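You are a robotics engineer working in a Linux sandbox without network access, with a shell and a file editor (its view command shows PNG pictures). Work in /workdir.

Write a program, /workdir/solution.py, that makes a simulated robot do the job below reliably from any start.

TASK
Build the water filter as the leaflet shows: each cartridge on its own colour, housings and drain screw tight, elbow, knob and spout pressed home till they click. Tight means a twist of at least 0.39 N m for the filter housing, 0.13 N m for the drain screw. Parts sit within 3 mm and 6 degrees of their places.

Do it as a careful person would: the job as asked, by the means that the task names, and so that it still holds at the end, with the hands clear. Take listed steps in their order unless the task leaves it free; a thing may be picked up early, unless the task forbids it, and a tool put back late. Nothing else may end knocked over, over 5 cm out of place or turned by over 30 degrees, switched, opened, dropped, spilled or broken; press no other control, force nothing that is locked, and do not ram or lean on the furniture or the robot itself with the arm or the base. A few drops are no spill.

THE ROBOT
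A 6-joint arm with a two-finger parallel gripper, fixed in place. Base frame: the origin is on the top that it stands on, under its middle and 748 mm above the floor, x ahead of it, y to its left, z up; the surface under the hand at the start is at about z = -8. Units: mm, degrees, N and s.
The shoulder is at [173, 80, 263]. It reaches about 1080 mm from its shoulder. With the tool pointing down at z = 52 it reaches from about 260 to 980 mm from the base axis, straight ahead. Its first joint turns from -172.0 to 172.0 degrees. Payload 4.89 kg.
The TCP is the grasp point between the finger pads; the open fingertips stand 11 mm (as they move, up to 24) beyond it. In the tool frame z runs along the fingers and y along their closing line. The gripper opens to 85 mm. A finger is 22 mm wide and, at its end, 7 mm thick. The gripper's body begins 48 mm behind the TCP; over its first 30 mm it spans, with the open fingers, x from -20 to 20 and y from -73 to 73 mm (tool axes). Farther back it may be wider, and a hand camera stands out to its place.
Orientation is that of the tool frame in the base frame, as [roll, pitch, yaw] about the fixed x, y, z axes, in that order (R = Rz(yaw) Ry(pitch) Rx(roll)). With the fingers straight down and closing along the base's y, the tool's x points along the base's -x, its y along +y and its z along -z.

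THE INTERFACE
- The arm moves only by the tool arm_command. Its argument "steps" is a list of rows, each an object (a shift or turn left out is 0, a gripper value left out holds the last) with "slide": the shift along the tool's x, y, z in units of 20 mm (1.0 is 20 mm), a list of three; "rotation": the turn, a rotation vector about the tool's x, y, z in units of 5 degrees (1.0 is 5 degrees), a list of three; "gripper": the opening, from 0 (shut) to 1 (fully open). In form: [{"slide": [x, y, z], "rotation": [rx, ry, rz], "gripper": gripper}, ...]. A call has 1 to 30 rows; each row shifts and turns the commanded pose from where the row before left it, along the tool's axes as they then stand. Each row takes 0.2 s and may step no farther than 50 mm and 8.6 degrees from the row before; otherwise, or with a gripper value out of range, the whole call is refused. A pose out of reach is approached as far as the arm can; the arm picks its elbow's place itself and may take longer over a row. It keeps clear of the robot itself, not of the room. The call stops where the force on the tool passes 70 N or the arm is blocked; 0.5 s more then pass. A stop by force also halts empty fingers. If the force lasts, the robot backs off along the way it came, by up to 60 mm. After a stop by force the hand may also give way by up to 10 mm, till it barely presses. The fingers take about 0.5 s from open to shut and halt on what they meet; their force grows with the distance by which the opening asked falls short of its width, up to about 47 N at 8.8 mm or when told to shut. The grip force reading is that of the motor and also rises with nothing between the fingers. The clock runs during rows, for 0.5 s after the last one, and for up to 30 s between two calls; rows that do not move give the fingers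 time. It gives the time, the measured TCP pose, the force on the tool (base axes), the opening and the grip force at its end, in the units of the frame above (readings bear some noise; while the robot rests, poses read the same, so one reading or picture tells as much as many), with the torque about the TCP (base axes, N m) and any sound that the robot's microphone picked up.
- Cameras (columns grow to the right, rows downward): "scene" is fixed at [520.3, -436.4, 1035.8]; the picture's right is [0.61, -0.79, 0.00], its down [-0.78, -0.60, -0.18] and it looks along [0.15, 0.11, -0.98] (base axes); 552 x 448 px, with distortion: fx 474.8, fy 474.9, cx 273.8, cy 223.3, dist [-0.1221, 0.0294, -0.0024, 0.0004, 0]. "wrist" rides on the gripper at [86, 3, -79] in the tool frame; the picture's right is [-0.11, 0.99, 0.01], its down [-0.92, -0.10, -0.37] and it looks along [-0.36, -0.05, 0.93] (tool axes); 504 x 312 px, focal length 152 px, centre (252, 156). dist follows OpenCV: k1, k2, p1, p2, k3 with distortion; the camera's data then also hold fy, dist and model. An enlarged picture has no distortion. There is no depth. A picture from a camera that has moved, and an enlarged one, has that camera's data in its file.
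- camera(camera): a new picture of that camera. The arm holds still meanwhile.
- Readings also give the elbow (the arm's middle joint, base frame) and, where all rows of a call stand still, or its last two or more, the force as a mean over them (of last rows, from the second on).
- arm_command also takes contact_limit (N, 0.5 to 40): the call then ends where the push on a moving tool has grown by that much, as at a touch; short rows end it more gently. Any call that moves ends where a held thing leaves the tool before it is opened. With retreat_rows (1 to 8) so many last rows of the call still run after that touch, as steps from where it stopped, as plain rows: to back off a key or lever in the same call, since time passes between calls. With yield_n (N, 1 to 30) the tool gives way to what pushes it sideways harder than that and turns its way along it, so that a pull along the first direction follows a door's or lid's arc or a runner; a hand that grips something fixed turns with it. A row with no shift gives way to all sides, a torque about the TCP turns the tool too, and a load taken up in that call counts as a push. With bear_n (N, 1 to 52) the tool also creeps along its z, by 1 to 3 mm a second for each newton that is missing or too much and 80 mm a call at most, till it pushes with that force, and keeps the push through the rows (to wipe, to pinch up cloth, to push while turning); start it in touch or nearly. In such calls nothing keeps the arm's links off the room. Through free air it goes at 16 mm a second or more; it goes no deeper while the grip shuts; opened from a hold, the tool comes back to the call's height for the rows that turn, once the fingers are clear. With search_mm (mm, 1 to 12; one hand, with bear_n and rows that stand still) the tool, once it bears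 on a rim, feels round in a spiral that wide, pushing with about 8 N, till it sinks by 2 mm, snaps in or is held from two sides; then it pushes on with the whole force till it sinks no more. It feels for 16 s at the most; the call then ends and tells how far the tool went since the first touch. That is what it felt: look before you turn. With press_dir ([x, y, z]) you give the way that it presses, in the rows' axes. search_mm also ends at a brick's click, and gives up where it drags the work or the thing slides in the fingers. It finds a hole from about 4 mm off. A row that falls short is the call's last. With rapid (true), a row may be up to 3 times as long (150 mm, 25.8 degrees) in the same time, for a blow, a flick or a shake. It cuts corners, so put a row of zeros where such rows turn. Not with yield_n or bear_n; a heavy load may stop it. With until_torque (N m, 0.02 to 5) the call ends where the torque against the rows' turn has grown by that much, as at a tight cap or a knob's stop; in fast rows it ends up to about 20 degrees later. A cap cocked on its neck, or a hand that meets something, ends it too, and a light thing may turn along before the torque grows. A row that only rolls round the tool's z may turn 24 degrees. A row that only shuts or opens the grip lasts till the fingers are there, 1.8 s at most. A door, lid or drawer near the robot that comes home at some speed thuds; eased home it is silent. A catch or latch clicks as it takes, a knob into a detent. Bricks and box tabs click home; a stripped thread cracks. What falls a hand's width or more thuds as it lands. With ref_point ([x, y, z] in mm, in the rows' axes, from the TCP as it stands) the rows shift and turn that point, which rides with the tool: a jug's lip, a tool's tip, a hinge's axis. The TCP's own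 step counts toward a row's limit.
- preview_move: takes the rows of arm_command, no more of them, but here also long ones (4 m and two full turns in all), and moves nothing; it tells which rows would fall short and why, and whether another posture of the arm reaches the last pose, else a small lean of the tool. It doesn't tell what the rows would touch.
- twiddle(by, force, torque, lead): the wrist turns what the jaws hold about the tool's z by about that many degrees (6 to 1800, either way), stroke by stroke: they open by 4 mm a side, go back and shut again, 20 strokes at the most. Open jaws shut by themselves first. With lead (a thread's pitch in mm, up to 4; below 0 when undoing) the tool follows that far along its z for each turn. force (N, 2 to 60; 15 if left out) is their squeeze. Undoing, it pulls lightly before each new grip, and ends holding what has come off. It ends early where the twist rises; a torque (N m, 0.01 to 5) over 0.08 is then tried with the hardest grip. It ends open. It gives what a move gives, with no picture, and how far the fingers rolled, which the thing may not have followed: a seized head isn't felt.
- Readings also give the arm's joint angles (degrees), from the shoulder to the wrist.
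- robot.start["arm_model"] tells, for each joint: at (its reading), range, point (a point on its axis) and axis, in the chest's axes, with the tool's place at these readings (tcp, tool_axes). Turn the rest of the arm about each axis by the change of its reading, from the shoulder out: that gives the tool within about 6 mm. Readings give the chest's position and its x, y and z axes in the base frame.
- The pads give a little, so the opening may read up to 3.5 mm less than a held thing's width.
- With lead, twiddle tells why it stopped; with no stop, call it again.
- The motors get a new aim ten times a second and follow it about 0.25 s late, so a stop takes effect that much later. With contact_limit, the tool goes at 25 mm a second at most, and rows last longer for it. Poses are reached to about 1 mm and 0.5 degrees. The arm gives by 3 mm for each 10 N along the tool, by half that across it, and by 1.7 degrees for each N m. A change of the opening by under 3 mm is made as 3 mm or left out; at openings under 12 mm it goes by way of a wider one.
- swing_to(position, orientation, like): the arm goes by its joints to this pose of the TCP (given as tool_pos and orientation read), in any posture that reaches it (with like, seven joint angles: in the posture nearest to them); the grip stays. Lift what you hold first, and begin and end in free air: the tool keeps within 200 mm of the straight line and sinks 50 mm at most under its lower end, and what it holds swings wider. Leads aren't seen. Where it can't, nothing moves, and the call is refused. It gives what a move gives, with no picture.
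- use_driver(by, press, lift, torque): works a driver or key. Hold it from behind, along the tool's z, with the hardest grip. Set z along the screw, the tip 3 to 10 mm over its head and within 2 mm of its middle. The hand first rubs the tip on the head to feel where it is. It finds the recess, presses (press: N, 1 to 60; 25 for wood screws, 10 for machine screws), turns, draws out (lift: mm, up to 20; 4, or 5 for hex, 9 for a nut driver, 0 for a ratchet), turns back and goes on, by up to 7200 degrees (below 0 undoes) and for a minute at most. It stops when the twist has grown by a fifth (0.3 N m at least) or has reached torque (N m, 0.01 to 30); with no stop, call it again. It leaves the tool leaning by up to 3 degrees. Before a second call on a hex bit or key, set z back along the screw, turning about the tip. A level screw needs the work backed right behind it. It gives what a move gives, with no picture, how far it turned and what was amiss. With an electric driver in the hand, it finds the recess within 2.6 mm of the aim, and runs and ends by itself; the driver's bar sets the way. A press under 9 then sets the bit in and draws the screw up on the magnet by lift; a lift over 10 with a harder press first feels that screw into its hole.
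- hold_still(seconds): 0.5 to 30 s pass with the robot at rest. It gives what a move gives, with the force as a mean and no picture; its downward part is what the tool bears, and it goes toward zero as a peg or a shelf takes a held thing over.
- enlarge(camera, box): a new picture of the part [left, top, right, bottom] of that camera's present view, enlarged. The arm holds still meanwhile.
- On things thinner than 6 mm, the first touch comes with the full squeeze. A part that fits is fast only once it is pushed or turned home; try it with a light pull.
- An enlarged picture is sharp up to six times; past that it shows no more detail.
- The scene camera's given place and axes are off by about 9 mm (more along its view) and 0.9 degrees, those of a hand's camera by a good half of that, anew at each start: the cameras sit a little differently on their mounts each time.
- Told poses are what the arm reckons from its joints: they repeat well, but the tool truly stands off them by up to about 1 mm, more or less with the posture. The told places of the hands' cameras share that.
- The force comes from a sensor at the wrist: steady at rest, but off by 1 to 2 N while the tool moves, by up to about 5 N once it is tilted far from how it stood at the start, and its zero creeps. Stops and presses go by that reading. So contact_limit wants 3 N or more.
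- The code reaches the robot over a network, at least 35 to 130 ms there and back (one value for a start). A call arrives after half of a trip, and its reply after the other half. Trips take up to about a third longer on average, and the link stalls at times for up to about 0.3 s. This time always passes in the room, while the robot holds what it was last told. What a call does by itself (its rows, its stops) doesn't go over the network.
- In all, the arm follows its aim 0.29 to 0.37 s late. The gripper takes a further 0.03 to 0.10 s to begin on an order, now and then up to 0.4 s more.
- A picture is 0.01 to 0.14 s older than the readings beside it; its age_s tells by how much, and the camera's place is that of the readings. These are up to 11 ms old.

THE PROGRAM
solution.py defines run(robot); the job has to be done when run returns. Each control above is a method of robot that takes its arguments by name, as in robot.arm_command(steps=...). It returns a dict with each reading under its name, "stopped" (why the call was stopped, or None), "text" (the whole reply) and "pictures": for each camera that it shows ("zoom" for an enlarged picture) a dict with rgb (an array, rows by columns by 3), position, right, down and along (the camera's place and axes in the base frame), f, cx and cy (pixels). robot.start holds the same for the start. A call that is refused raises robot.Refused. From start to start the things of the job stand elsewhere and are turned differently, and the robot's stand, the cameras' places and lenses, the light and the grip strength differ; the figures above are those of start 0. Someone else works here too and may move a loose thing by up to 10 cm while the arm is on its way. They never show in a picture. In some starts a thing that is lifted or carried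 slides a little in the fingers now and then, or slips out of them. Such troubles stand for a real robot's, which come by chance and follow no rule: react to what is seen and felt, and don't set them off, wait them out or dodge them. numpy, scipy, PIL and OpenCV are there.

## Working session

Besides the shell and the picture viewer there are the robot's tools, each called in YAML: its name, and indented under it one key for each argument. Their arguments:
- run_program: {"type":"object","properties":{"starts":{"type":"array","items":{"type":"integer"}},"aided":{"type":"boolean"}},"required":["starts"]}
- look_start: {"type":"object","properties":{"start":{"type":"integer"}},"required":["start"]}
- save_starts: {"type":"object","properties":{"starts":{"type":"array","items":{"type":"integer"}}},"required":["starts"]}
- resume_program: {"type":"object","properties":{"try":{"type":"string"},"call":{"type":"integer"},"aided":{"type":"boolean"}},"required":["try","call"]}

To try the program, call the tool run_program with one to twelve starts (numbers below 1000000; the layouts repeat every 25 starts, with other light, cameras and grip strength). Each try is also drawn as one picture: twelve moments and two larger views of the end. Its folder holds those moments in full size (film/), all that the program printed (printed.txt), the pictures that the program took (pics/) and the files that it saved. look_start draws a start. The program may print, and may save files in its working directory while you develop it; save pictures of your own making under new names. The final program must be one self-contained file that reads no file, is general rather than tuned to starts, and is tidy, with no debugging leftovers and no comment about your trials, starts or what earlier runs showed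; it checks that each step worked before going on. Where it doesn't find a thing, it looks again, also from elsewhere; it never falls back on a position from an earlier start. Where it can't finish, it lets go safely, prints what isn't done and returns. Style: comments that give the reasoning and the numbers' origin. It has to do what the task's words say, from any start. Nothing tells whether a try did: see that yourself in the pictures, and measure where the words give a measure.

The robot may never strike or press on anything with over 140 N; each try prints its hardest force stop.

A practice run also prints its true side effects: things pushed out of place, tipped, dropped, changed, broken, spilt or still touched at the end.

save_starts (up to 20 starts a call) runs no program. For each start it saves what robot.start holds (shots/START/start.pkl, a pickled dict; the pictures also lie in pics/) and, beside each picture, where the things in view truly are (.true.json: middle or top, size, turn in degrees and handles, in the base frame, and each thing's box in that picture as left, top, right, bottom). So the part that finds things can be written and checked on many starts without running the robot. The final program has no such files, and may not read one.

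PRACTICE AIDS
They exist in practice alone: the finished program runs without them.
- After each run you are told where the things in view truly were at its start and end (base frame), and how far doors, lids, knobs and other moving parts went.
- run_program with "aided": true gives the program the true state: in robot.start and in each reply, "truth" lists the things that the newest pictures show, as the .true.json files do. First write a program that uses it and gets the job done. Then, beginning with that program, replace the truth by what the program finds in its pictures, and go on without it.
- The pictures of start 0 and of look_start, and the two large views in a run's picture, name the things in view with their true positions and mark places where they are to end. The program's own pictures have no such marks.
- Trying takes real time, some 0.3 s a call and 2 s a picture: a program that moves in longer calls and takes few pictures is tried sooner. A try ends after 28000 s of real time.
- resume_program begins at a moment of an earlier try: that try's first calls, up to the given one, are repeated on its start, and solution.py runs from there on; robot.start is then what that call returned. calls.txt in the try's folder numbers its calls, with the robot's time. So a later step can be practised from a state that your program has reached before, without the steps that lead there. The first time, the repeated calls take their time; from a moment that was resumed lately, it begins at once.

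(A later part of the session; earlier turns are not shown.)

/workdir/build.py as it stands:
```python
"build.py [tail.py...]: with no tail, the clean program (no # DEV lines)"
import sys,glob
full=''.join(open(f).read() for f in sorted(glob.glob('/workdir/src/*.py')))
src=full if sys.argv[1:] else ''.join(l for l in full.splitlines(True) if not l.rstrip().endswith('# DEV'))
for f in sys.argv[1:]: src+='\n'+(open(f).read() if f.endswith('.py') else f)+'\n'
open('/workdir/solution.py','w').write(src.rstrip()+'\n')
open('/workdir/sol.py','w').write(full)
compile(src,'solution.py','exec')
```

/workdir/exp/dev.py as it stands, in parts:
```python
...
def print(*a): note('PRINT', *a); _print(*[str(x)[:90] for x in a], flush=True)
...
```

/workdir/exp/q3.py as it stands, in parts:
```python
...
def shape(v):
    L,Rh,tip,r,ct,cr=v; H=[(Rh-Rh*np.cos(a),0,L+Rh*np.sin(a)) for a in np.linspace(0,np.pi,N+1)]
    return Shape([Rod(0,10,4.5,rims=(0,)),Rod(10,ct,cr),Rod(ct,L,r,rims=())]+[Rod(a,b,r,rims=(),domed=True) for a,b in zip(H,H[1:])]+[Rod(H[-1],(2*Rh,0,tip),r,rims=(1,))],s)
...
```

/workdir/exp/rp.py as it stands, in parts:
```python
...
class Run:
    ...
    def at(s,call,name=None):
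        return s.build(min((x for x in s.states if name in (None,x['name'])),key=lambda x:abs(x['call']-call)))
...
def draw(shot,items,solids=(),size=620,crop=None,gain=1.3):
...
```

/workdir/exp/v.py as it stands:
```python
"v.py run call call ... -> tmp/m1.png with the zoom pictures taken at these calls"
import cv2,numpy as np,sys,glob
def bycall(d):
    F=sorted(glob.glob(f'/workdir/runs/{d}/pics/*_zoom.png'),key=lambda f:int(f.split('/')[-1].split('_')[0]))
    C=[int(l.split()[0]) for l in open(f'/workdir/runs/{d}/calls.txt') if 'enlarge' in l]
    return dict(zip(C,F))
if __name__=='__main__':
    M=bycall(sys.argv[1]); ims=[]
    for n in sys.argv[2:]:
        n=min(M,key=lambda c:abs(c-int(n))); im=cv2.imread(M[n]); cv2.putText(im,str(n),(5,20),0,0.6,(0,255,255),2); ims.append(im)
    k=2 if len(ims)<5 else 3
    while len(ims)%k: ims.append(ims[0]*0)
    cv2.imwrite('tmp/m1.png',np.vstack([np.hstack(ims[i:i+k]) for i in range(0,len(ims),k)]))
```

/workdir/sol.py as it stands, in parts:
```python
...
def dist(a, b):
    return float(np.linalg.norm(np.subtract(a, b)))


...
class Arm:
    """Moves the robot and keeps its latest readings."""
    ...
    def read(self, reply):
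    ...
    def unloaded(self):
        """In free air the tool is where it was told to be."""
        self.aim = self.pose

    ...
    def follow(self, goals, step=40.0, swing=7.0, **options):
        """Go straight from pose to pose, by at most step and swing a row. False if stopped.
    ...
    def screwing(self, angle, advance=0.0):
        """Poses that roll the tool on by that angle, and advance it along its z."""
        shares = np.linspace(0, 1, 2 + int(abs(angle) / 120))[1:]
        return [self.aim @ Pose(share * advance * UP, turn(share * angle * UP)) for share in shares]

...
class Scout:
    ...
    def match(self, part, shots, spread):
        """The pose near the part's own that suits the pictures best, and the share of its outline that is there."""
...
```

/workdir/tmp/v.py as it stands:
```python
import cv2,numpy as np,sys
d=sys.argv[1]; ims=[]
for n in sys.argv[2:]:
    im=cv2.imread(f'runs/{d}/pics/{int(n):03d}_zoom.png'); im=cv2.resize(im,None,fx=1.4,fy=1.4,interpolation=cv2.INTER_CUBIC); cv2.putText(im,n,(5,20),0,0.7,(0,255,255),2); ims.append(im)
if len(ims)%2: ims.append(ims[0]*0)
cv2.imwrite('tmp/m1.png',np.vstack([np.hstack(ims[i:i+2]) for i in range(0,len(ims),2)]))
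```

```bash
cd /workdir && sed -n 589,626p runs/076_start324/calls.txt | grep -v preview | awk '{printf "%s %s %s; ", $1,$2,substr($4,1,3)}'; python3 exp/v.py 076_start324 589 594 597 601 614 620
```

```text
589 615.9 enl; 590 616.0 enl; 591 616.1 enl; 593 619.0 arm; 594 619.0 enl; 596 621.5 arm; 597 621.6 enl; 599 624.4 arm; 600 624.5 enl; 602 627.0 arm; 603 627.1 enl; 604 627.2 enl; 606 630.1 arm; 607 630.3 enl; 609 650.9 arm; 610 651.2 enl; 611 651.3 enl; 613 655.0 arm; 614 655.1 enl; 616 657.7 arm; 617 657.8 enl; 619 660.2 arm; 620 660.2 enl; 622 662.5 arm; 623 662.5 enl; 625 665.6 arm; 626 665.7 enl; 
```

View /workdir/tmp/m1.png

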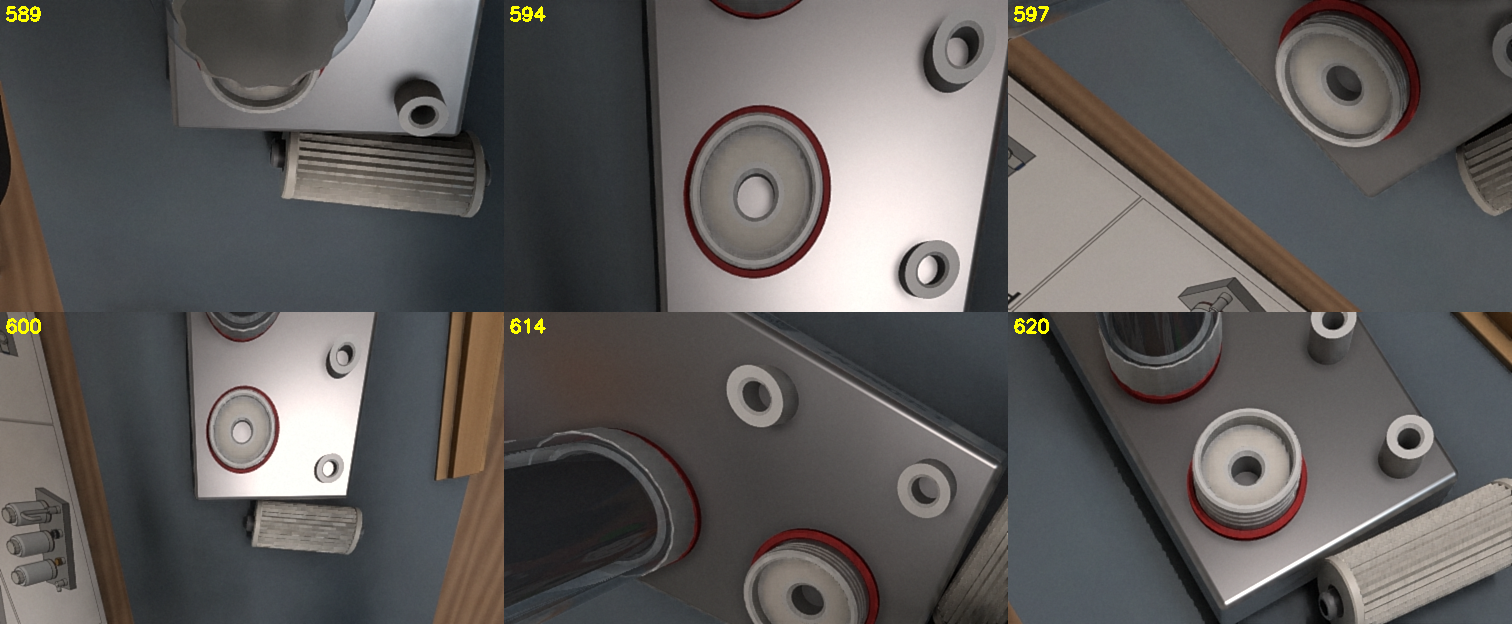

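```bash
cd /workdir && cat > exp/p77.py <<'EOF'
np.set_printoptions(precision=1, suppress=True, linewidth=200)
def run(robot):
    arm = Arm.__new__(Arm); arm.robot = robot; arm.heard, arm.zero, arm.zero_torque = '', 0.0, np.zeros(3)
    arm.read(robot.start); arm.aim = arm.pose
    def show(tag):
        T = robot.camera(camera='wrist').get('truth') or []
        T += robot.camera(camera='scene').get('truth') or []
        print(tag, arm.pose.p, {(t['name'][:8], tuple(t['centre']), t['tilt']) for t in T if dist(t['centre'][:2], (600, -170)) < 100})
    show('gripped')
    for k in range(2):
        arm.follow(arm.screwing(330, 2.7), swing=15, until_torque=0.17); show('stroke')
        arm.unloaded(); arm.follow([46.5] + arm.screwing(-330) + [36.7], swing=22); show('back')
EOF
python3 build.py exp/p77.py; grep -n "knob" runs/076_start322/notes.txt | head -40 | cut -c1-120
```

```text
14:35 #68   candidate knob 0.39 [ 849.8 -294.6   10. ] -0.00014072955348026154
17:70 #74   match knob 2 0.27 [-0.3 -0.4  0.8] 5.8 
18:70 #74   candidate knob 0.38 [ 849.8 -294.7   10. ] -9.995389861621797e-05
19:106 #80   match knob 2 0.28 [-0.4 -0.3  1. ] 5.6 
71:222 #194   candidate knob 0.38 [ 849.8 -294.5   10. ] -0.00029733558772162655
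72:262 #200   match knob 2 0.34 [-0.1  0.  -0.1] 6.8 
73:262 #200   candidate knob 0.24 [ 868.9 -301.9   10. ] 7.159292383121722e-05
74:267 #206   match knob 2 0.20 [-1.7 -0.5 -1.6] 7.7 
75:267 #206 PRINT knob: it is nowhere to be seen
76:286 #251   candidate knob 0.41 [ 849.8 -294.6   10. ] -0.00031900137041550243
77:325 #257   match knob 2 0.32 [-0.1  0.4 -0.6] 7.4 
78:325 #257 PRINT knob: it is nowhere to be seen
79:344 #302   candidate knob 0.40 [ 849.6 -294.2   10. ] -0.00034899044469043593
80:383 #308   match knob 2 0.32 [ 0.1 -0.2 -0.1] 6.5 
81:383 #308 PRINT knob: it is nowhere to be seen
82:402 #353   candidate knob 0.41 [ 849.6 -294.4   10. ] -0.00032432635478858935
83:441 #359   match knob 2 0.30 [-0.1 -0.  -0.4] 6.7 
84:441 #359   candidate knob 0.29 [ 750.  -175.8   35.5] 0.9030115254729291
85:447 #365   match knob 2 0.28 [-0.8 -1.   2.5] 7.1 
86:447 #365 PRINT knob: it is nowhere to be seen
87:465 #410   candidate knob 0.38 [ 849.7 -294.5   10. ] -0.0003689515973126238
88:505 #416   match knob 2 0.34 [ 0.1 -0.  -0.4] 6.9 
89:505 #416   candidate knob 0.22 [ 869.3 -301.6   10. ] -0.0001622032449178053
91:510 #422   match knob 2 0.25 [-7.8  4.2 -1.4] 1.6 
92:510 #422 PRINT knob: it is nowhere to be seen
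403:1442 #1022 PART 14 knob 38.0
404:1460 #1067   candidate knob 0.24 [ 847.7 -301.2   11.6] 0.9999999980233364
405:1499 #1074   match knob 2 0.16 [ 0.2 -0.6  2.6] 3.8 
406:1499 #1074   candidate knob 0.23 [ 865.4 -305.4   -3.2] -0.0789921563815992
408:1505 #1080   match knob 2 0.34 [-14.5  -4.3  -1. ] 1.5 
409:1505 #1080   candidate knob 0.23 [ 858.1 -197.4   36.2] 0.10793943742797163
411:1510 #1086   match knob 2 0.15 [-15.    6.    1.5] 3.0 
412:1510 #1086 PRINT knob: it is nowhere to be seen
413:1529 #1131   candidate knob 0.33 [ 851.6 -296.7   10. ] -0.00019361188682739104
414:1569 #1137   match knob 2 0.27 [0.7 0.4 0.3] 6.3 
415:1569 #1137   candidate knob 0.26 [ 844.4 -278.2   40.7] 0.00032653643265344735
416:1575 #1144   match knob 2 0.12 [-2.3 -3.3  4. ] 6.0 
417:1575 #1144   candidate knob 0.25 [ 865.3 -305.2   -2.3] -0.10700844749206034
419:1580 #1150   match knob 2 0.34 [-8.3  1.5 -2.4] 3.8 
420:1580 #1150   candidate knob 0.24 [ 860.9 -199.8   33.6] -0.05438533281332552
```

resume_program:
  try: "076_start324"
  call: 566
  aided: true

```text
start 324: the program ran to its end; ended at 576 s after 14 calls; force stops 0; side effects: wf housing0 is still touched; picture: runs/077_start324/film.png
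truly, at the start (base frame, mm): filter base middle [672.0, -302.0, 22.0], turned -54.0 degrees; seal ring middle [490.0, -330.0, 14.0], turned 128.0 degrees; core tube middle [797.0, -616.0, 57.0], turned -144.0 degrees; sediment cartridge middle [671.0, -89.0, 45.0], turned -123.0 degrees; seal ring middle [557.0, -391.0, 14.0], turned -36.0 degrees; core tube middle [844.0, -561.0, 57.0], turned 154.0 degrees; carbon cartridge middle [604.0, 5.0, 45.0], turned -33.0 degrees; seal ring middle [619.0, -458.0, 14.0], turned 141.0 degrees; core tube middle [890.0, -506.0, 57.0], turned -92.0 degrees; resin cartridge middle [422.0, 39.0, 45.0], turned -104.0 degrees; filter housing middle [308.0, -299.0, 27.0], turned -171.0 degrees; filter housing middle [414.0, -158.0, 27.0], turned -30.0 degrees; filter housing middle [568.0, -137.0, 27.0], turned 24.0 degrees; inlet elbow middle [554.0, -502.0, 6.0], turned -55.0 degrees; drain screw middle [524.0, -448.0, 11.0], turned 41.0 degrees; flow knob middle [672.0, -598.0, 13.0], turned 61.0 degrees
truly, at the end (base frame, mm): filter base middle [673.0, -303.0, 22.0], turned -55.0 degrees; sediment cartridge middle [644.0, -216.0, 88.0], turned -127.0 degrees; seal ring middle [746.0, -358.0, 31.0], turned -22.0 degrees; carbon cartridge middle [695.0, -287.0, 88.0], turned -43.0 degrees; seal ring middle [695.0, -287.0, 31.0], turned 156.0 degrees; core tube middle [644.0, -216.0, 84.0], turned -76.0 degrees; resin cartridge middle [746.0, -359.0, 88.0], turned -133.0 degrees; filter housing middle [695.0, -287.0, 101.0], turned -150.0 degrees; filter housing middle [746.0, -359.0, 98.0], turned -122.0 degrees; filter housing middle [568.0, -137.0, 27.0], turned 24.0 degrees; inlet elbow middle [554.0, -502.0, 6.0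], turned -55.0 degrees; drain screw middle [524.0, -448.0, 11.0], turned 41.0 degrees; flow knob middle [672.0, -598.0, 13.0], turned 61.0 degrees; filter spout middle [934.0, -422.0, 76.0], turned 95.0 degrees; seal rest middle [558.0, -396.0, 5.0], turned -44.0 degrees; water filter leaflet middle [866.0, -72.0, 128.0], turned -53.0 degrees
gripped [ 695.4 -288.   181.6] {('seal rin', (644.0, -216.0, 31.0), 0), ('sediment', (644.0, -216.0, 88.0), 0), ('core tub', (644.0, -216.0, 84.0), 0), ('filter h', (568.0, -137.0, 27.0), 90)}
stroke [ 695.3 -287.4  178.7] {('seal rin', (644.0, -216.0, 31.0), 0), ('sediment', (644.0, -216.0, 88.0), 0), ('filter h', (568.0, -137.0, 27.0), 90)}
back [ 695.2 -287.3  179. ] {('filter h', (568.0, -137.0, 27.0), 90), ('sediment', (644.0, -216.0, 88.0), 0), ('core tub', (644.0, -216.0, 84.0), 0)}
stroke [ 695.3 -287.7  176.2] {('seal rin', (644.0, -216.0, 31.0), 0), ('sediment', (644.0, -216.0, 88.0), 0), ('filter h', (568.0, -137.0, 27.0), 90)}
back [ 695.3 -287.6  177.5] {('filter h', (568.0, -137.0, 27.0), 90), ('sediment', (644.0, -216.0, 88.0), 0), ('core tub', (644.0, -216.0, 84.0), 0)}
```

```bash
cd /workdir && python3 build.py exp/dev.py > /dev/null; cat > exp/k1.py <<'EOF'
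from rp import *
R=Run('076_start322'); ims=[]
for c in (74,200):
    f,a,x=R.at(c,'match'); part,shots,spread=a
    pose,share=f.match(part,shots,tuple(spread)); print(part.kind.name,share,pose@part.shape.middle,pose.z)
    for s in shots: ims.append(draw(s,[(part.shape,pose)],crop=np.vstack([pose@part.shape.skin+d for d in (-12,12)]),size=380,gain=2.2))
cv2.imwrite('tmp/m1.png',np.hstack([np.pad(i,((0,380-i.shape[0]),(0,380-i.shape[1]),(0,0))) for i in ims]))
EOF
python3 exp/k1.py; grep -n "def variants" -A22 src/e_search.py; grep -n "def prop_up" -A20 src/e_search.py
```

```text
  match knob 2 0.27 [-0.3 -0.4  0.8] 5.8 
knob 0.2693631204572275 [ 849.5 -295.    10.8] [ 0.5 -0.9 -0.1]
  match knob 2 0.34 [-0.1  0.  -0.1] 6.8 
knob 0.33871441996296253 [ 849.8 -294.5    9.9] [ 0.5 -0.9 -0.1]
58:    def variants(self, leaning):
59-        """Its pose, and those that it may have swung round into or, if so allowed, leant over into."""
60-        pose, hooked = self.pose, self.kind is SPOUT and self.pose.z[2] > 0.9
61-        leans = ground_grid((0, 0), 12 * (leaning and abs(pose.z[2]) > 0.15), 0, 3)
62-        spins = range(-18, 19, 9 if leaning else 2) if hooked else [0]
63-        low_end = min(pose.p, pose @ (2 * self.shape.middle * UP), key=lambda end: end[2])
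64-        return [pose.turned(turn(pose.R @ (lean + spin * UP)), low_end) for lean in leans for spin in spins]
65-
66-    def colour(self, pose, shots, solids):
67-        skin = np.concatenate([rod.skin(3.0) for rod in self.shape.rods if not rod.clear])
68-        return colour_at(shots, pose @ skin, list(solids) + [rod.placed(pose) for rod in self.shape.rods])
69-
70-    def has_room(self, pose, solids):
71-        """Whether it is about clear of the solids at that pose. Only an upright part can have its foot in a hole."""
72-        sunk = np.any([solid.distance(pose @ self.shape.skin) < -2 for solid in solids], axis=0).mean()
73-        return sunk < 0.07 + 0.18 * (pose.z[2] > 0.9 and self.kind is not RING)
74-
75-    def guesses(self, rest, places, shots, solids):
76-        """The likeliest poses in which it rests in that way on one of the places."""
77-        kind, shape = self.kind, self.shape
78-        # The part turns about its core, so that the colour there holds for every heading.
79-        height, radius = np.multiply(kind.core, self.scale)
80-        core = rest @ (height * UP)
114:    def prop_up(self, pose, eye, shots, solids=()):
115-        """The best fit among the raised and tilted poses that look much like this one to the eye."""
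116-        if self.kind is RING:
117-            poses = [Pose(pose.p, turn(tilt)) for tilt in ground_grid((0, 0), 42, 0, 6)]
118-            shifts = np.concatenate([ground_grid((0, 0), 12, rise, 2) for rise in range(-12, 25, 3)])
119-            return seek(self.shape, poses, shifts, shots, LOOSE, solids, score=red_scores)
120-        shape, middle = self.shape, pose @ self.shape.middle
121-        sight = (eye - middle) / (eye - middle)[2]
122-        step = 48 / np.ceil(shape.reach / 12)
123-        # An end that rises along the sight line moves aside too, which turns the part.
124-        poses = [pose.turned(turn(tilt + UP * (yaw + cross(tilt, pose.z) * cross(pose.z, sight))), middle)
125-                 for tilt in ground_grid((0, 0), 48, 0, step) for yaw in (-0.7 * step, 0, 0.7 * step)]
126-        shifts = np.concatenate([ground_grid(rise * sight, 10.5, rise) for rise in range(-15, 46, 5)])
127-        return seek(shape, poses, shifts, shots, LOOSE, solids)
128-
129-    def search(self, rest, places, shots, solids, white, propped):
130-        """(merit, pose) for where it may be on one of the places, at rest in that way or propped up."""
131-        if propped:
132-            # In a single view a part that is propped up looks much as it does lying flat.
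133-            finds = [self.prop_up(pose, shot.eye, shots)
134-                     for shot in shots for pose in self.guesses(rest, places, [shot], ())[:3]]
```

View /workdir/tmp/m1.png

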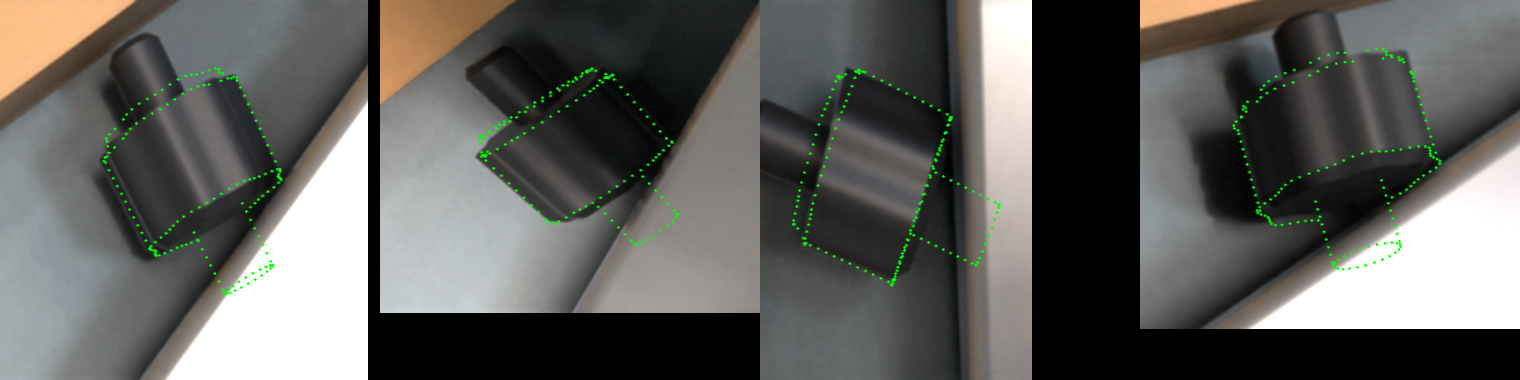

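```bash
cd /workdir && sed -n 75,113p src/e_search.py; sed -n 129,157p src/e_search.py; sed -n 97,112p src/f_bench.py; sed -n '/def leads/,/def find/p' src/h_scout.py; sed -n '/def survey/,/def views/p' src/h_scout.py | tail -22
```

```text
    def guesses(self, rest, places, shots, solids):
        """The likeliest poses in which it rests in that way on one of the places."""
        kind, shape = self.kind, self.shape
        # The part turns about its core, so that the colour there holds for every heading.
        height, radius = np.multiply(kind.core, self.scale)
        core = rest @ (height * UP)
        rest = rest.shifted(core * (-1, -1, 0))
        if kind.tone:
            inner, outer = (standing_out(shots, kind.tone, places, core[2] * UP + size * spokes(count), solids)
                            for size, count in ((radius, 5), (radius + 26, 9)))
            # It is sought where the tone is strongest, and where it is most of an island.
            seeds = {tuple(places[seed] // 16): places[seed] for merit in (inner, np.maximum(inner - outer, 0))
                     for seed in best_apart(merit, places, 24, 8 + int(len(places) / 100 / shape.reach))}
            patches = [places[np.linalg.norm(places - seed, axis=1) < 16] for seed in seeds.values()]
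        else:
            cells = np.unique(places[:, :2] // 80, axis=0, return_inverse=True)[1].ravel()
            patches = [places[cells == cell] for cell in range(cells.max() + 1)]
        # Headings are tried so closely that no end of the part is off by more than 4 mm.
        sweep = np.linalg.norm((rest @ shape.skin)[:, :2], axis=1).max()
        round_from_above = abs(rest.z[2]) > 0.9 and kind.period < 360
        yaws = [0] if round_from_above else np.arange(0, 360, np.degrees(8 / sweep))
        merits, guesses = [], []
        for patch in patches:
            middle = patch.mean(axis=0)
            poses = [Pose(middle, turn(UP * yaw)) @ rest for yaw in yaws]
            near = in_the_way(solids, shots, middle, 2 * shape.reach + 20)
            if kind.tone and len(poses) > 30:
                # A long part's other end has the same tone, which rules most headings out.
                ends = np.array([pose @ shape.rods[0].circle(0.4, 0.9 * shape.rods[0].radii[0], 15)[0]
                                 for pose in poses])
                contrast = standing_out(shots, kind.tone, ends.reshape(-1, 3), np.zeros((1, 3)), near)
                poses = [poses[k] for k in np.argsort(-contrast.reshape(len(poses), -1).mean(axis=1))[:24]]
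            scores = np.array([line_scores(shape, pose, patch - middle, shots, near) for pose in poses])
            for place in best_apart(scores.max(axis=0), patch, 32, 2):
                guesses.append(poses[scores[:, place].argmax()].shifted(patch[place] - middle))
                merits.append(scores[:, place].max() * self.has_room(guesses[-1], near))
        middles = np.reshape([pose @ shape.middle for pose in guesses], (-1, 3))
        return [guesses[best] for best in best_apart(merits, middles, 10, 10)]

    def search(self, rest, places, shots, solids, white, propped):
        """(merit, pose) for where it may be on one of the places, at rest in that way or propped up."""
        if propped:
            # In a single view a part that is propped up looks much as it does lying flat.
            finds = [self.prop_up(pose, shot.eye, shots)
                     for shot in shots for pose in self.guesses(rest, places, [shot], ())[:3]]
        else:
            finds = [fit(self.shape, pose, shots, RESTING, 4.0, solids)
                     for pose in self.guesses(rest, places, shots, solids)]
        for pose, share in finds:
            if suits(self.colour(pose, shots, solids) / white, self.kind):
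                # A single view doesn't tell how high a thing is, so it is easier to deceive.
                yield share * min(0.7 * sum(shot.shows(pose @ self.shape.middle) for shot in shots), 1), pose


def best_apart(scores, points, gap, count):
    """The numbers of the best-scoring points that lie at least that far apart."""
    scores = np.array(scores, float)
    for _ in range(count):
        if scores.any():
            best = scores.argmax()
            scores[np.linalg.norm(points - points[best], axis=1) < gap] = 0
            yield best


def in_the_way(solids, shots, centre, radius):
    """Those of the solids that may hide some of a ball in one of the pictures."""
    lines = np.concatenate([np.linspace(centre, shot.eye, 30) for shot in shots])
    return [solid for solid in solids if solid.distance(lines).min() < radius + 12]
    def places(self, centre, radius):
        """Points on the table, or on what stands flat on it, where a part may be."""
        places = ground_grid(centre, radius, self.table)
        for board in self.boards:
            local = board.pose.local(places)
            places = places[(local[:, 1] < -board.half[1]) | (np.abs(local[:, 0]) > board.half[0])]
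        for wall in self.walls:
            places = places[wall.distance(places) > -20]
        for top in self.tops() + self.ridge:
            places[top.distance(places + UP) < 0, 2] = top.middle[2] + top.half[2]
        return places

    def spare_poses(self, part):
        """The part's usual rests on a roomy spot within easy reach. Other work lies farther from the base."""
        spots = ground_grid(self.centre, 290, self.table, 15)
        room = np.min([solid.distance(spots + 5 * UP) for solid in self.solids(part) + self.ridge], axis=0)
    def leads(self, part, overviews):
        """Poses that the part may have: its last one, then what shows round there, then all over the bench."""
        bench = self.bench

        def showing(shots, places):
            return (pose for _, pose in itertools.islice(bench.candidates(part, shots, places, thorough=True), 6))

        if part.pose:
            near = bench.places(part.middle, 170)
            yield part.pose
            if len(near) and not overviews:
                yield from showing(self.views(part, near, 330, 1.1, 3), near)
        yield from showing(overviews or self.overviews(), bench.places(bench.centre, BENCH_RADIUS))

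    def find(self, part, overviews=()):
        bench.discs = bench.disc_colours(close)
        for part in bench.take_stock(shots):
            part.pose = self.find(part, shots)
        bench.push_walls_back()

    def round_base(self):
        """Close views of the base. The camera's offset shows only where the hand turns between them."""
        bench, planner = self.bench, self.planner
        points = bench.base @ Shape(BASE_RODS, bench.scale).skin
        body, obstacles = self.body(), Obstacles(bench.obstacles())
        shots = []
        for aside, tilt in ((110, 35), (180, 20), (180, -30), (260, -20)):
            axes = tool_axes(heading(bench.base.p) + aside, tilt)
            pose = Pose(points.mean(axis=0) - axes @ (self.camera.lens.p + 280 * unit((-0.1, 0, 1))), axes)
            # The parts aren't found yet; the tallest of them stands 160 mm high.
            pose = planner.rise(pose, body, 185)[-1]
            if planner.least_gap(pose, body, obstacles) > 20 and self.arm.can_reach(pose):
                self.travel(pose)
                shots.append(self.camera.look(points, 15, 0.6))
        return shots

    def views(self, part, points, distance, pixel_size, count=2):
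```

```bash
cd /workdir && wc -l src/* && cat src/e_search.py
```

```text
   267 src/a_geometry.py
   230 src/b_arm.py
   100 src/c_parts.py
   388 src/d_vision.py
   223 src/e_search.py
   195 src/f_bench.py
   384 src/g_plan.py
   263 src/h_scout.py
   587 src/i_job.py
  2637 total
# How freely a fit may shift and turn a thing along and about x, y and z:
FLAT = (9, 9, 0.01, 0.01, 0.01, 5)  # a large one, flat on the table
RESTING = (9, 9, 0.3, 0.3, 0.3, 20)  # a part on a top of known height
SEATED = (0.8, 0.8, 6, 2, 2, 20)  # a part in its seat
SLIPPED = (3, 0.4, 4, 1, 10, 2)  # a part between the pads, in the tool's axes
LOOSE = (9, 9, 5, 6, 6, 20)


def colour_at(shots, points, solids=()):
    """The median colour of those of the points that the pictures show."""
    colours = np.concatenate([
        shot.colours(shot.project(points[shot.shows(points) & ~hidden(points, shot.eye, solids)])) for shot in shots])
    return np.median(colours, axis=0) if len(colours) else np.full(3, np.nan)


def suits(colour, kind):
    """Whether a part of that kind can have that colour, as a share of white; the bounds are wide on purpose."""
    red, green, blue = colour
    # The spout mirrors what is round it. The tubes are grey, where wood has 1.6 times as much red as blue.
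    return {None: kind is SPOUT or red < 1.38 * blue, 'dark': max(colour) < 0.38, 'red': green < 0.68 * red,
            'yellow': blue < 0.68 * green and 0.5 * red < green < 1.05 * red,
            'light': min(colour) > 0.28 and max(colour) < 1.4 * min(colour)}[kind.tone]


class Part:
    """One part of the kit, and where it was last seen."""

    def __init__(self, kind, scale, pose=None):
        self.kind, self.scale, self.pose = kind, scale, pose
        self.shape = Shape(kind.rods, scale)
        self.jutting = self.shape.skin[(self.shape.skin[:, 0] > 12 * scale) & (kind.period == 360)]
        self.failed_grasps = []
        self.cramped = None  # a pose of it in which no plain grasp will do
        self.at, self.facing = None, 0.0  # its place on the base, and its heading there
        self.under = None  # the part that goes into that place before it
        # Whether it is in that place, won't lift out of it, and has clicked or is tight.
        self.seated = self.stuck = self.fast = False
        self.spun = False  # whether it has been turned and turned without getting tight
        self.proud = np.inf  # how far it stands above where it is when home
        self.tamps = 0  # how often it has been pushed down since it was last gripped

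    @property
    def middle(self):
        return self.pose @ self.shape.middle

    def solids(self, pose=None):
        return [rod.placed(pose or self.pose) for rod in self.shape.rods]

    def twins(self, pose):
        """The poses in which it looks as in this one, as far as they matter to where it is gripped."""
        if self.kind in (RING, KNOB):
            return [pose @ Pose(R=turn(UP * spin)) for spin in range(0, 360, self.kind.period or 15)]
        return [pose] + [pose @ tipped(2 * self.shape.middle[2], 180)] * self.kind.two_ended

    def rests(self):
        return [Pose(rest.p * self.scale, rest.R) for rest in self.kind.rests]

    def variants(self, leaning):
        """Its pose, and those that it may have swung round into or, if so allowed, leant over into."""
        pose, hooked = self.pose, self.kind is SPOUT and self.pose.z[2] > 0.9
        leans = ground_grid((0, 0), 12 * (leaning and abs(pose.z[2]) > 0.15), 0, 3)
        spins = range(-18, 19, 9 if leaning else 2) if hooked else [0]
        low_end = min(pose.p, pose @ (2 * self.shape.middle * UP), key=lambda end: end[2])
        return [pose.turned(turn(pose.R @ (lean + spin * UP)), low_end) for lean in leans for spin in spins]

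    def colour(self, pose, shots, solids):
        skin = np.concatenate([rod.skin(3.0) for rod in self.shape.rods if not rod.clear])
        return colour_at(shots, pose @ skin, list(solids) + [rod.placed(pose) for rod in self.shape.rods])

    def has_room(self, pose, solids):
        """Whether it is about clear of the solids at that pose. Only an upright part can have its foot in a hole."""
        sunk = np.any([solid.distance(pose @ self.shape.skin) < -2 for solid in solids], axis=0).mean()
        return sunk < 0.07 + 0.18 * (pose.z[2] > 0.9 and self.kind is not RING)

    def guesses(self, rest, places, shots, solids):
        """The likeliest poses in which it rests in that way on one of the places."""
        kind, shape = self.kind, self.shape
        # The part turns about its core, so that the colour there holds for every heading.
        height, radius = np.multiply(kind.core, self.scale)
        core = rest @ (height * UP)
        rest = rest.shifted(core * (-1, -1, 0))
        if kind.tone:
            inner, outer = (standing_out(shots, kind.tone, places, core[2] * UP + size * spokes(count), solids)
                            for size, count in ((radius, 5), (radius + 26, 9)))
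            # It is sought where the tone is strongest, and where it is most of an island.
            seeds = {tuple(places[seed] // 16): places[seed] for merit in (inner, np.maximum(inner - outer, 0))
                     for seed in best_apart(merit, places, 24, 8 + int(len(places) / 100 / shape.reach))}
            patches = [places[np.linalg.norm(places - seed, axis=1) < 16] for seed in seeds.values()]
        else:
            cells = np.unique(places[:, :2] // 80, axis=0, return_inverse=True)[1].ravel()
            patches = [places[cells == cell] for cell in range(cells.max() + 1)]
        # Headings are tried so closely that no end of the part is off by more than 4 mm.
        sweep = np.linalg.norm((rest @ shape.skin)[:, :2], axis=1).max()
        round_from_above = abs(rest.z[2]) > 0.9 and kind.period < 360
        yaws = [0] if round_from_above else np.arange(0, 360, np.degrees(8 / sweep))
        merits, guesses = [], []
        for patch in patches:
            middle = patch.mean(axis=0)
            poses = [Pose(middle, turn(UP * yaw)) @ rest for yaw in yaws]
            near = in_the_way(solids, shots, middle, 2 * shape.reach + 20)
            if kind.tone and len(poses) > 30:
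                # A long part's other end has the same tone, which rules most headings out.
                ends = np.array([pose @ shape.rods[0].circle(0.4, 0.9 * shape.rods[0].radii[0], 15)[0]
                                 for pose in poses])
                contrast = standing_out(shots, kind.tone, ends.reshape(-1, 3), np.zeros((1, 3)), near)
                poses = [poses[k] for k in np.argsort(-contrast.reshape(len(poses), -1).mean(axis=1))[:24]]
            scores = np.array([line_scores(shape, pose, patch - middle, shots, near) for pose in poses])
            for place in best_apart(scores.max(axis=0), patch, 32, 2):
                guesses.append(poses[scores[:, place].argmax()].shifted(patch[place] - middle))
                merits.append(scores[:, place].max() * self.has_room(guesses[-1], near))
        middles = np.reshape([pose @ shape.middle for pose in guesses], (-1, 3))
        return [guesses[best] for best in best_apart(merits, middles, 10, 10)]

    def prop_up(self, pose, eye, shots, solids=()):
        """The best fit among the raised and tilted poses that look much like this one to the eye."""
        if self.kind is RING:
            poses = [Pose(pose.p, turn(tilt)) for tilt in ground_grid((0, 0), 42, 0, 6)]
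            shifts = np.concatenate([ground_grid((0, 0), 12, rise, 2) for rise in range(-12, 25, 3)])
            return seek(self.shape, poses, shifts, shots, LOOSE, solids, score=red_scores)
        shape, middle = self.shape, pose @ self.shape.middle
        sight = (eye - middle) / (eye - middle)[2]
        step = 48 / np.ceil(shape.reach / 12)
        # An end that rises along the sight line moves aside too, which turns the part.
        poses = [pose.turned(turn(tilt + UP * (yaw + cross(tilt, pose.z) * cross(pose.z, sight))), middle)
                 for tilt in ground_grid((0, 0), 48, 0, step) for yaw in (-0.7 * step, 0, 0.7 * step)]
        shifts = np.concatenate([ground_grid(rise * sight, 10.5, rise) for rise in range(-15, 46, 5)])
        return seek(shape, poses, shifts, shots, LOOSE, solids)

    def search(self, rest, places, shots, solids, white, propped):
        """(merit, pose) for where it may be on one of the places, at rest in that way or propped up."""
        if propped:
            # In a single view a part that is propped up looks much as it does lying flat.
            finds = [self.prop_up(pose, shot.eye, shots)
                     for shot in shots for pose in self.guesses(rest, places, [shot], ())[:3]]
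        else:
            finds = [fit(self.shape, pose, shots, RESTING, 4.0, solids)
                     for pose in self.guesses(rest, places, shots, solids)]
        for pose, share in finds:
            if suits(self.colour(pose, shots, solids) / white, self.kind):
                # A single view doesn't tell how high a thing is, so it is easier to deceive.
                yield share * min(0.7 * sum(shot.shows(pose @ self.shape.middle) for shot in shots), 1), pose


def best_apart(scores, points, gap, count):
    """The numbers of the best-scoring points that lie at least that far apart."""
    scores = np.array(scores, float)
    for _ in range(count):
        if scores.any():
            best = scores.argmax()
            scores[np.linalg.norm(points - points[best], axis=1) < gap] = 0
            yield best


def in_the_way(solids, shots, centre, radius):
    """Those of the solids that may hide some of a ball in one of the pictures."""
    lines = np.concatenate([np.linspace(centre, shot.eye, 30) for shot in shots])
    return [solid for solid in solids if solid.distance(lines).min() < radius + 12]


def find_table_end(shots, frame):
    """A frame on the table's end, x outward, where the wood meets the bluish edging; None if that doesn't show."""
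    x, y = np.meshgrid(np.arange(200, 800, 2.0), np.arange(-400, 400, 8.0))
    best = (0.4, None)
    for yaw in np.arange(-12, 12.1, 0.5):
        turned, total, count = frame.turned(turn(UP * yaw)), 0.0, 20
        points = turned @ np.dstack([x, y, 0 * x])
        for shot in shots:
            blue = np.log(shot.colours(shot.project(points)) + 8) @ (-1, 0, 1)
            seen = shot.shows(points)
            seen = seen[:, 3:] & seen[:, :-3]
            total = total + np.sum(seen * np.clip(2 * (blue[:, 3:] - blue[:, :-3]), -1, 1), axis=0)
            count = count + seen.sum(axis=0)
        if np.max(total / count) > best[0]:
            best = np.max(total / count), turned.shifted((x[0, np.argmax(total / count)] + 3) * turned.x)
    return best[1]


def find_boards(shots, table, white):
    """The leaflets as boxes that take in the stand behind them.

    Any long straight edge may be a board's foot; it is one where, all round the rim, the paper is
    nearly white and lighter than what lies beyond.
    """
    corners = np.array([(x * BOARD_WIDTH / 2, 0, z * BOARD_HEIGHT) for x, z in ((-1, 0), (1, 0), (1, 1), (-1, 1))])
    sides = list(zip(corners, np.roll(corners, -1, axis=0)))
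    rim = np.concatenate([np.linspace(a, b, 14)[1:-1] for a, b in sides])
    inward = np.repeat([4 * cross(unit(b - a), EY) for a, b in sides], 12, axis=0)
    light = [cv2.dilate(np.log(TONES['light'](*cv2.split(shot.rgb / white)) + 0.05), np.ones((3, 3), np.uint8))
             for shot in shots]

    def merits(pose, size, shifts, first=None):
        total, count = 0.0, 30
        for shot, image in zip(shots, light):
            inner, outer = (pose @ (size * rim + side * inward)[:first] + shifts[:, None] for side in (1, -1))
            seen = shot.shows(inner) & shot.shows(outer)
            paper, beyond = sample(image, shot.project(inner)), sample(image, shot.project(outer))
            votes = np.where(paper > np.log(0.68), np.clip((paper - beyond) / 0.3, -0.5, 1), -0.5)
            total, count = total + (seen * votes).sum(axis=1), count + seen.sum(axis=1)
        return total / count

    feet = []
    for shot, image in zip(shots, light):
        lines = cv2.createLineSegmentDetector(scale=0.5).detect((200 + 75 * image).clip(0, 255).astype(np.uint8))[0]
        for rays in shot.rays(np.reshape([] if lines is None else lines, (-1, 2, 2))):
            a, b = shot.eye + rays * (table + 2 - shot.eye[2]) / rays[:, 2:]
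            if rays[:, 2].max() < -0.4 and 80 < dist(a, b) < 1.5 * BOARD_WIDTH:
                along = unit(b - a) * np.sign(cross(b - a, a - shot.eye)[2])
                pose = Pose((a + b) / 2, turn(UP * heading(along)) @ turn(-EX * BOARD_LEAN))
                feet.append((merits(pose, dist(a, b) / BOARD_WIDTH, np.zeros((1, 3)), 12)[0], pose))
    guesses, boards = [], []
    for _, pose in sorted(feet, key=lambda foot: -foot[0])[:16]:
        shifts = np.outer(np.arange(-200, 201, 5), pose.x)
        for size in np.arange(0.9, 1.35, 0.02):
            scores = merits(pose, size, shifts)
            guesses.append((scores.max(), pose.shifted(shifts[scores.argmax()]), size))
    for merit, pose, size in sorted(guesses, key=lambda guess: -guess[0]):
        board = Box(size * corners[0], size * corners[2] + 100 * EY, pose)
        if merit > 0.26 and all(dist(board.middle, other.middle) > BOARD_WIDTH for other in boards):
            boards.append(board)
            board.merit = merit  # DEV
    return boards
```

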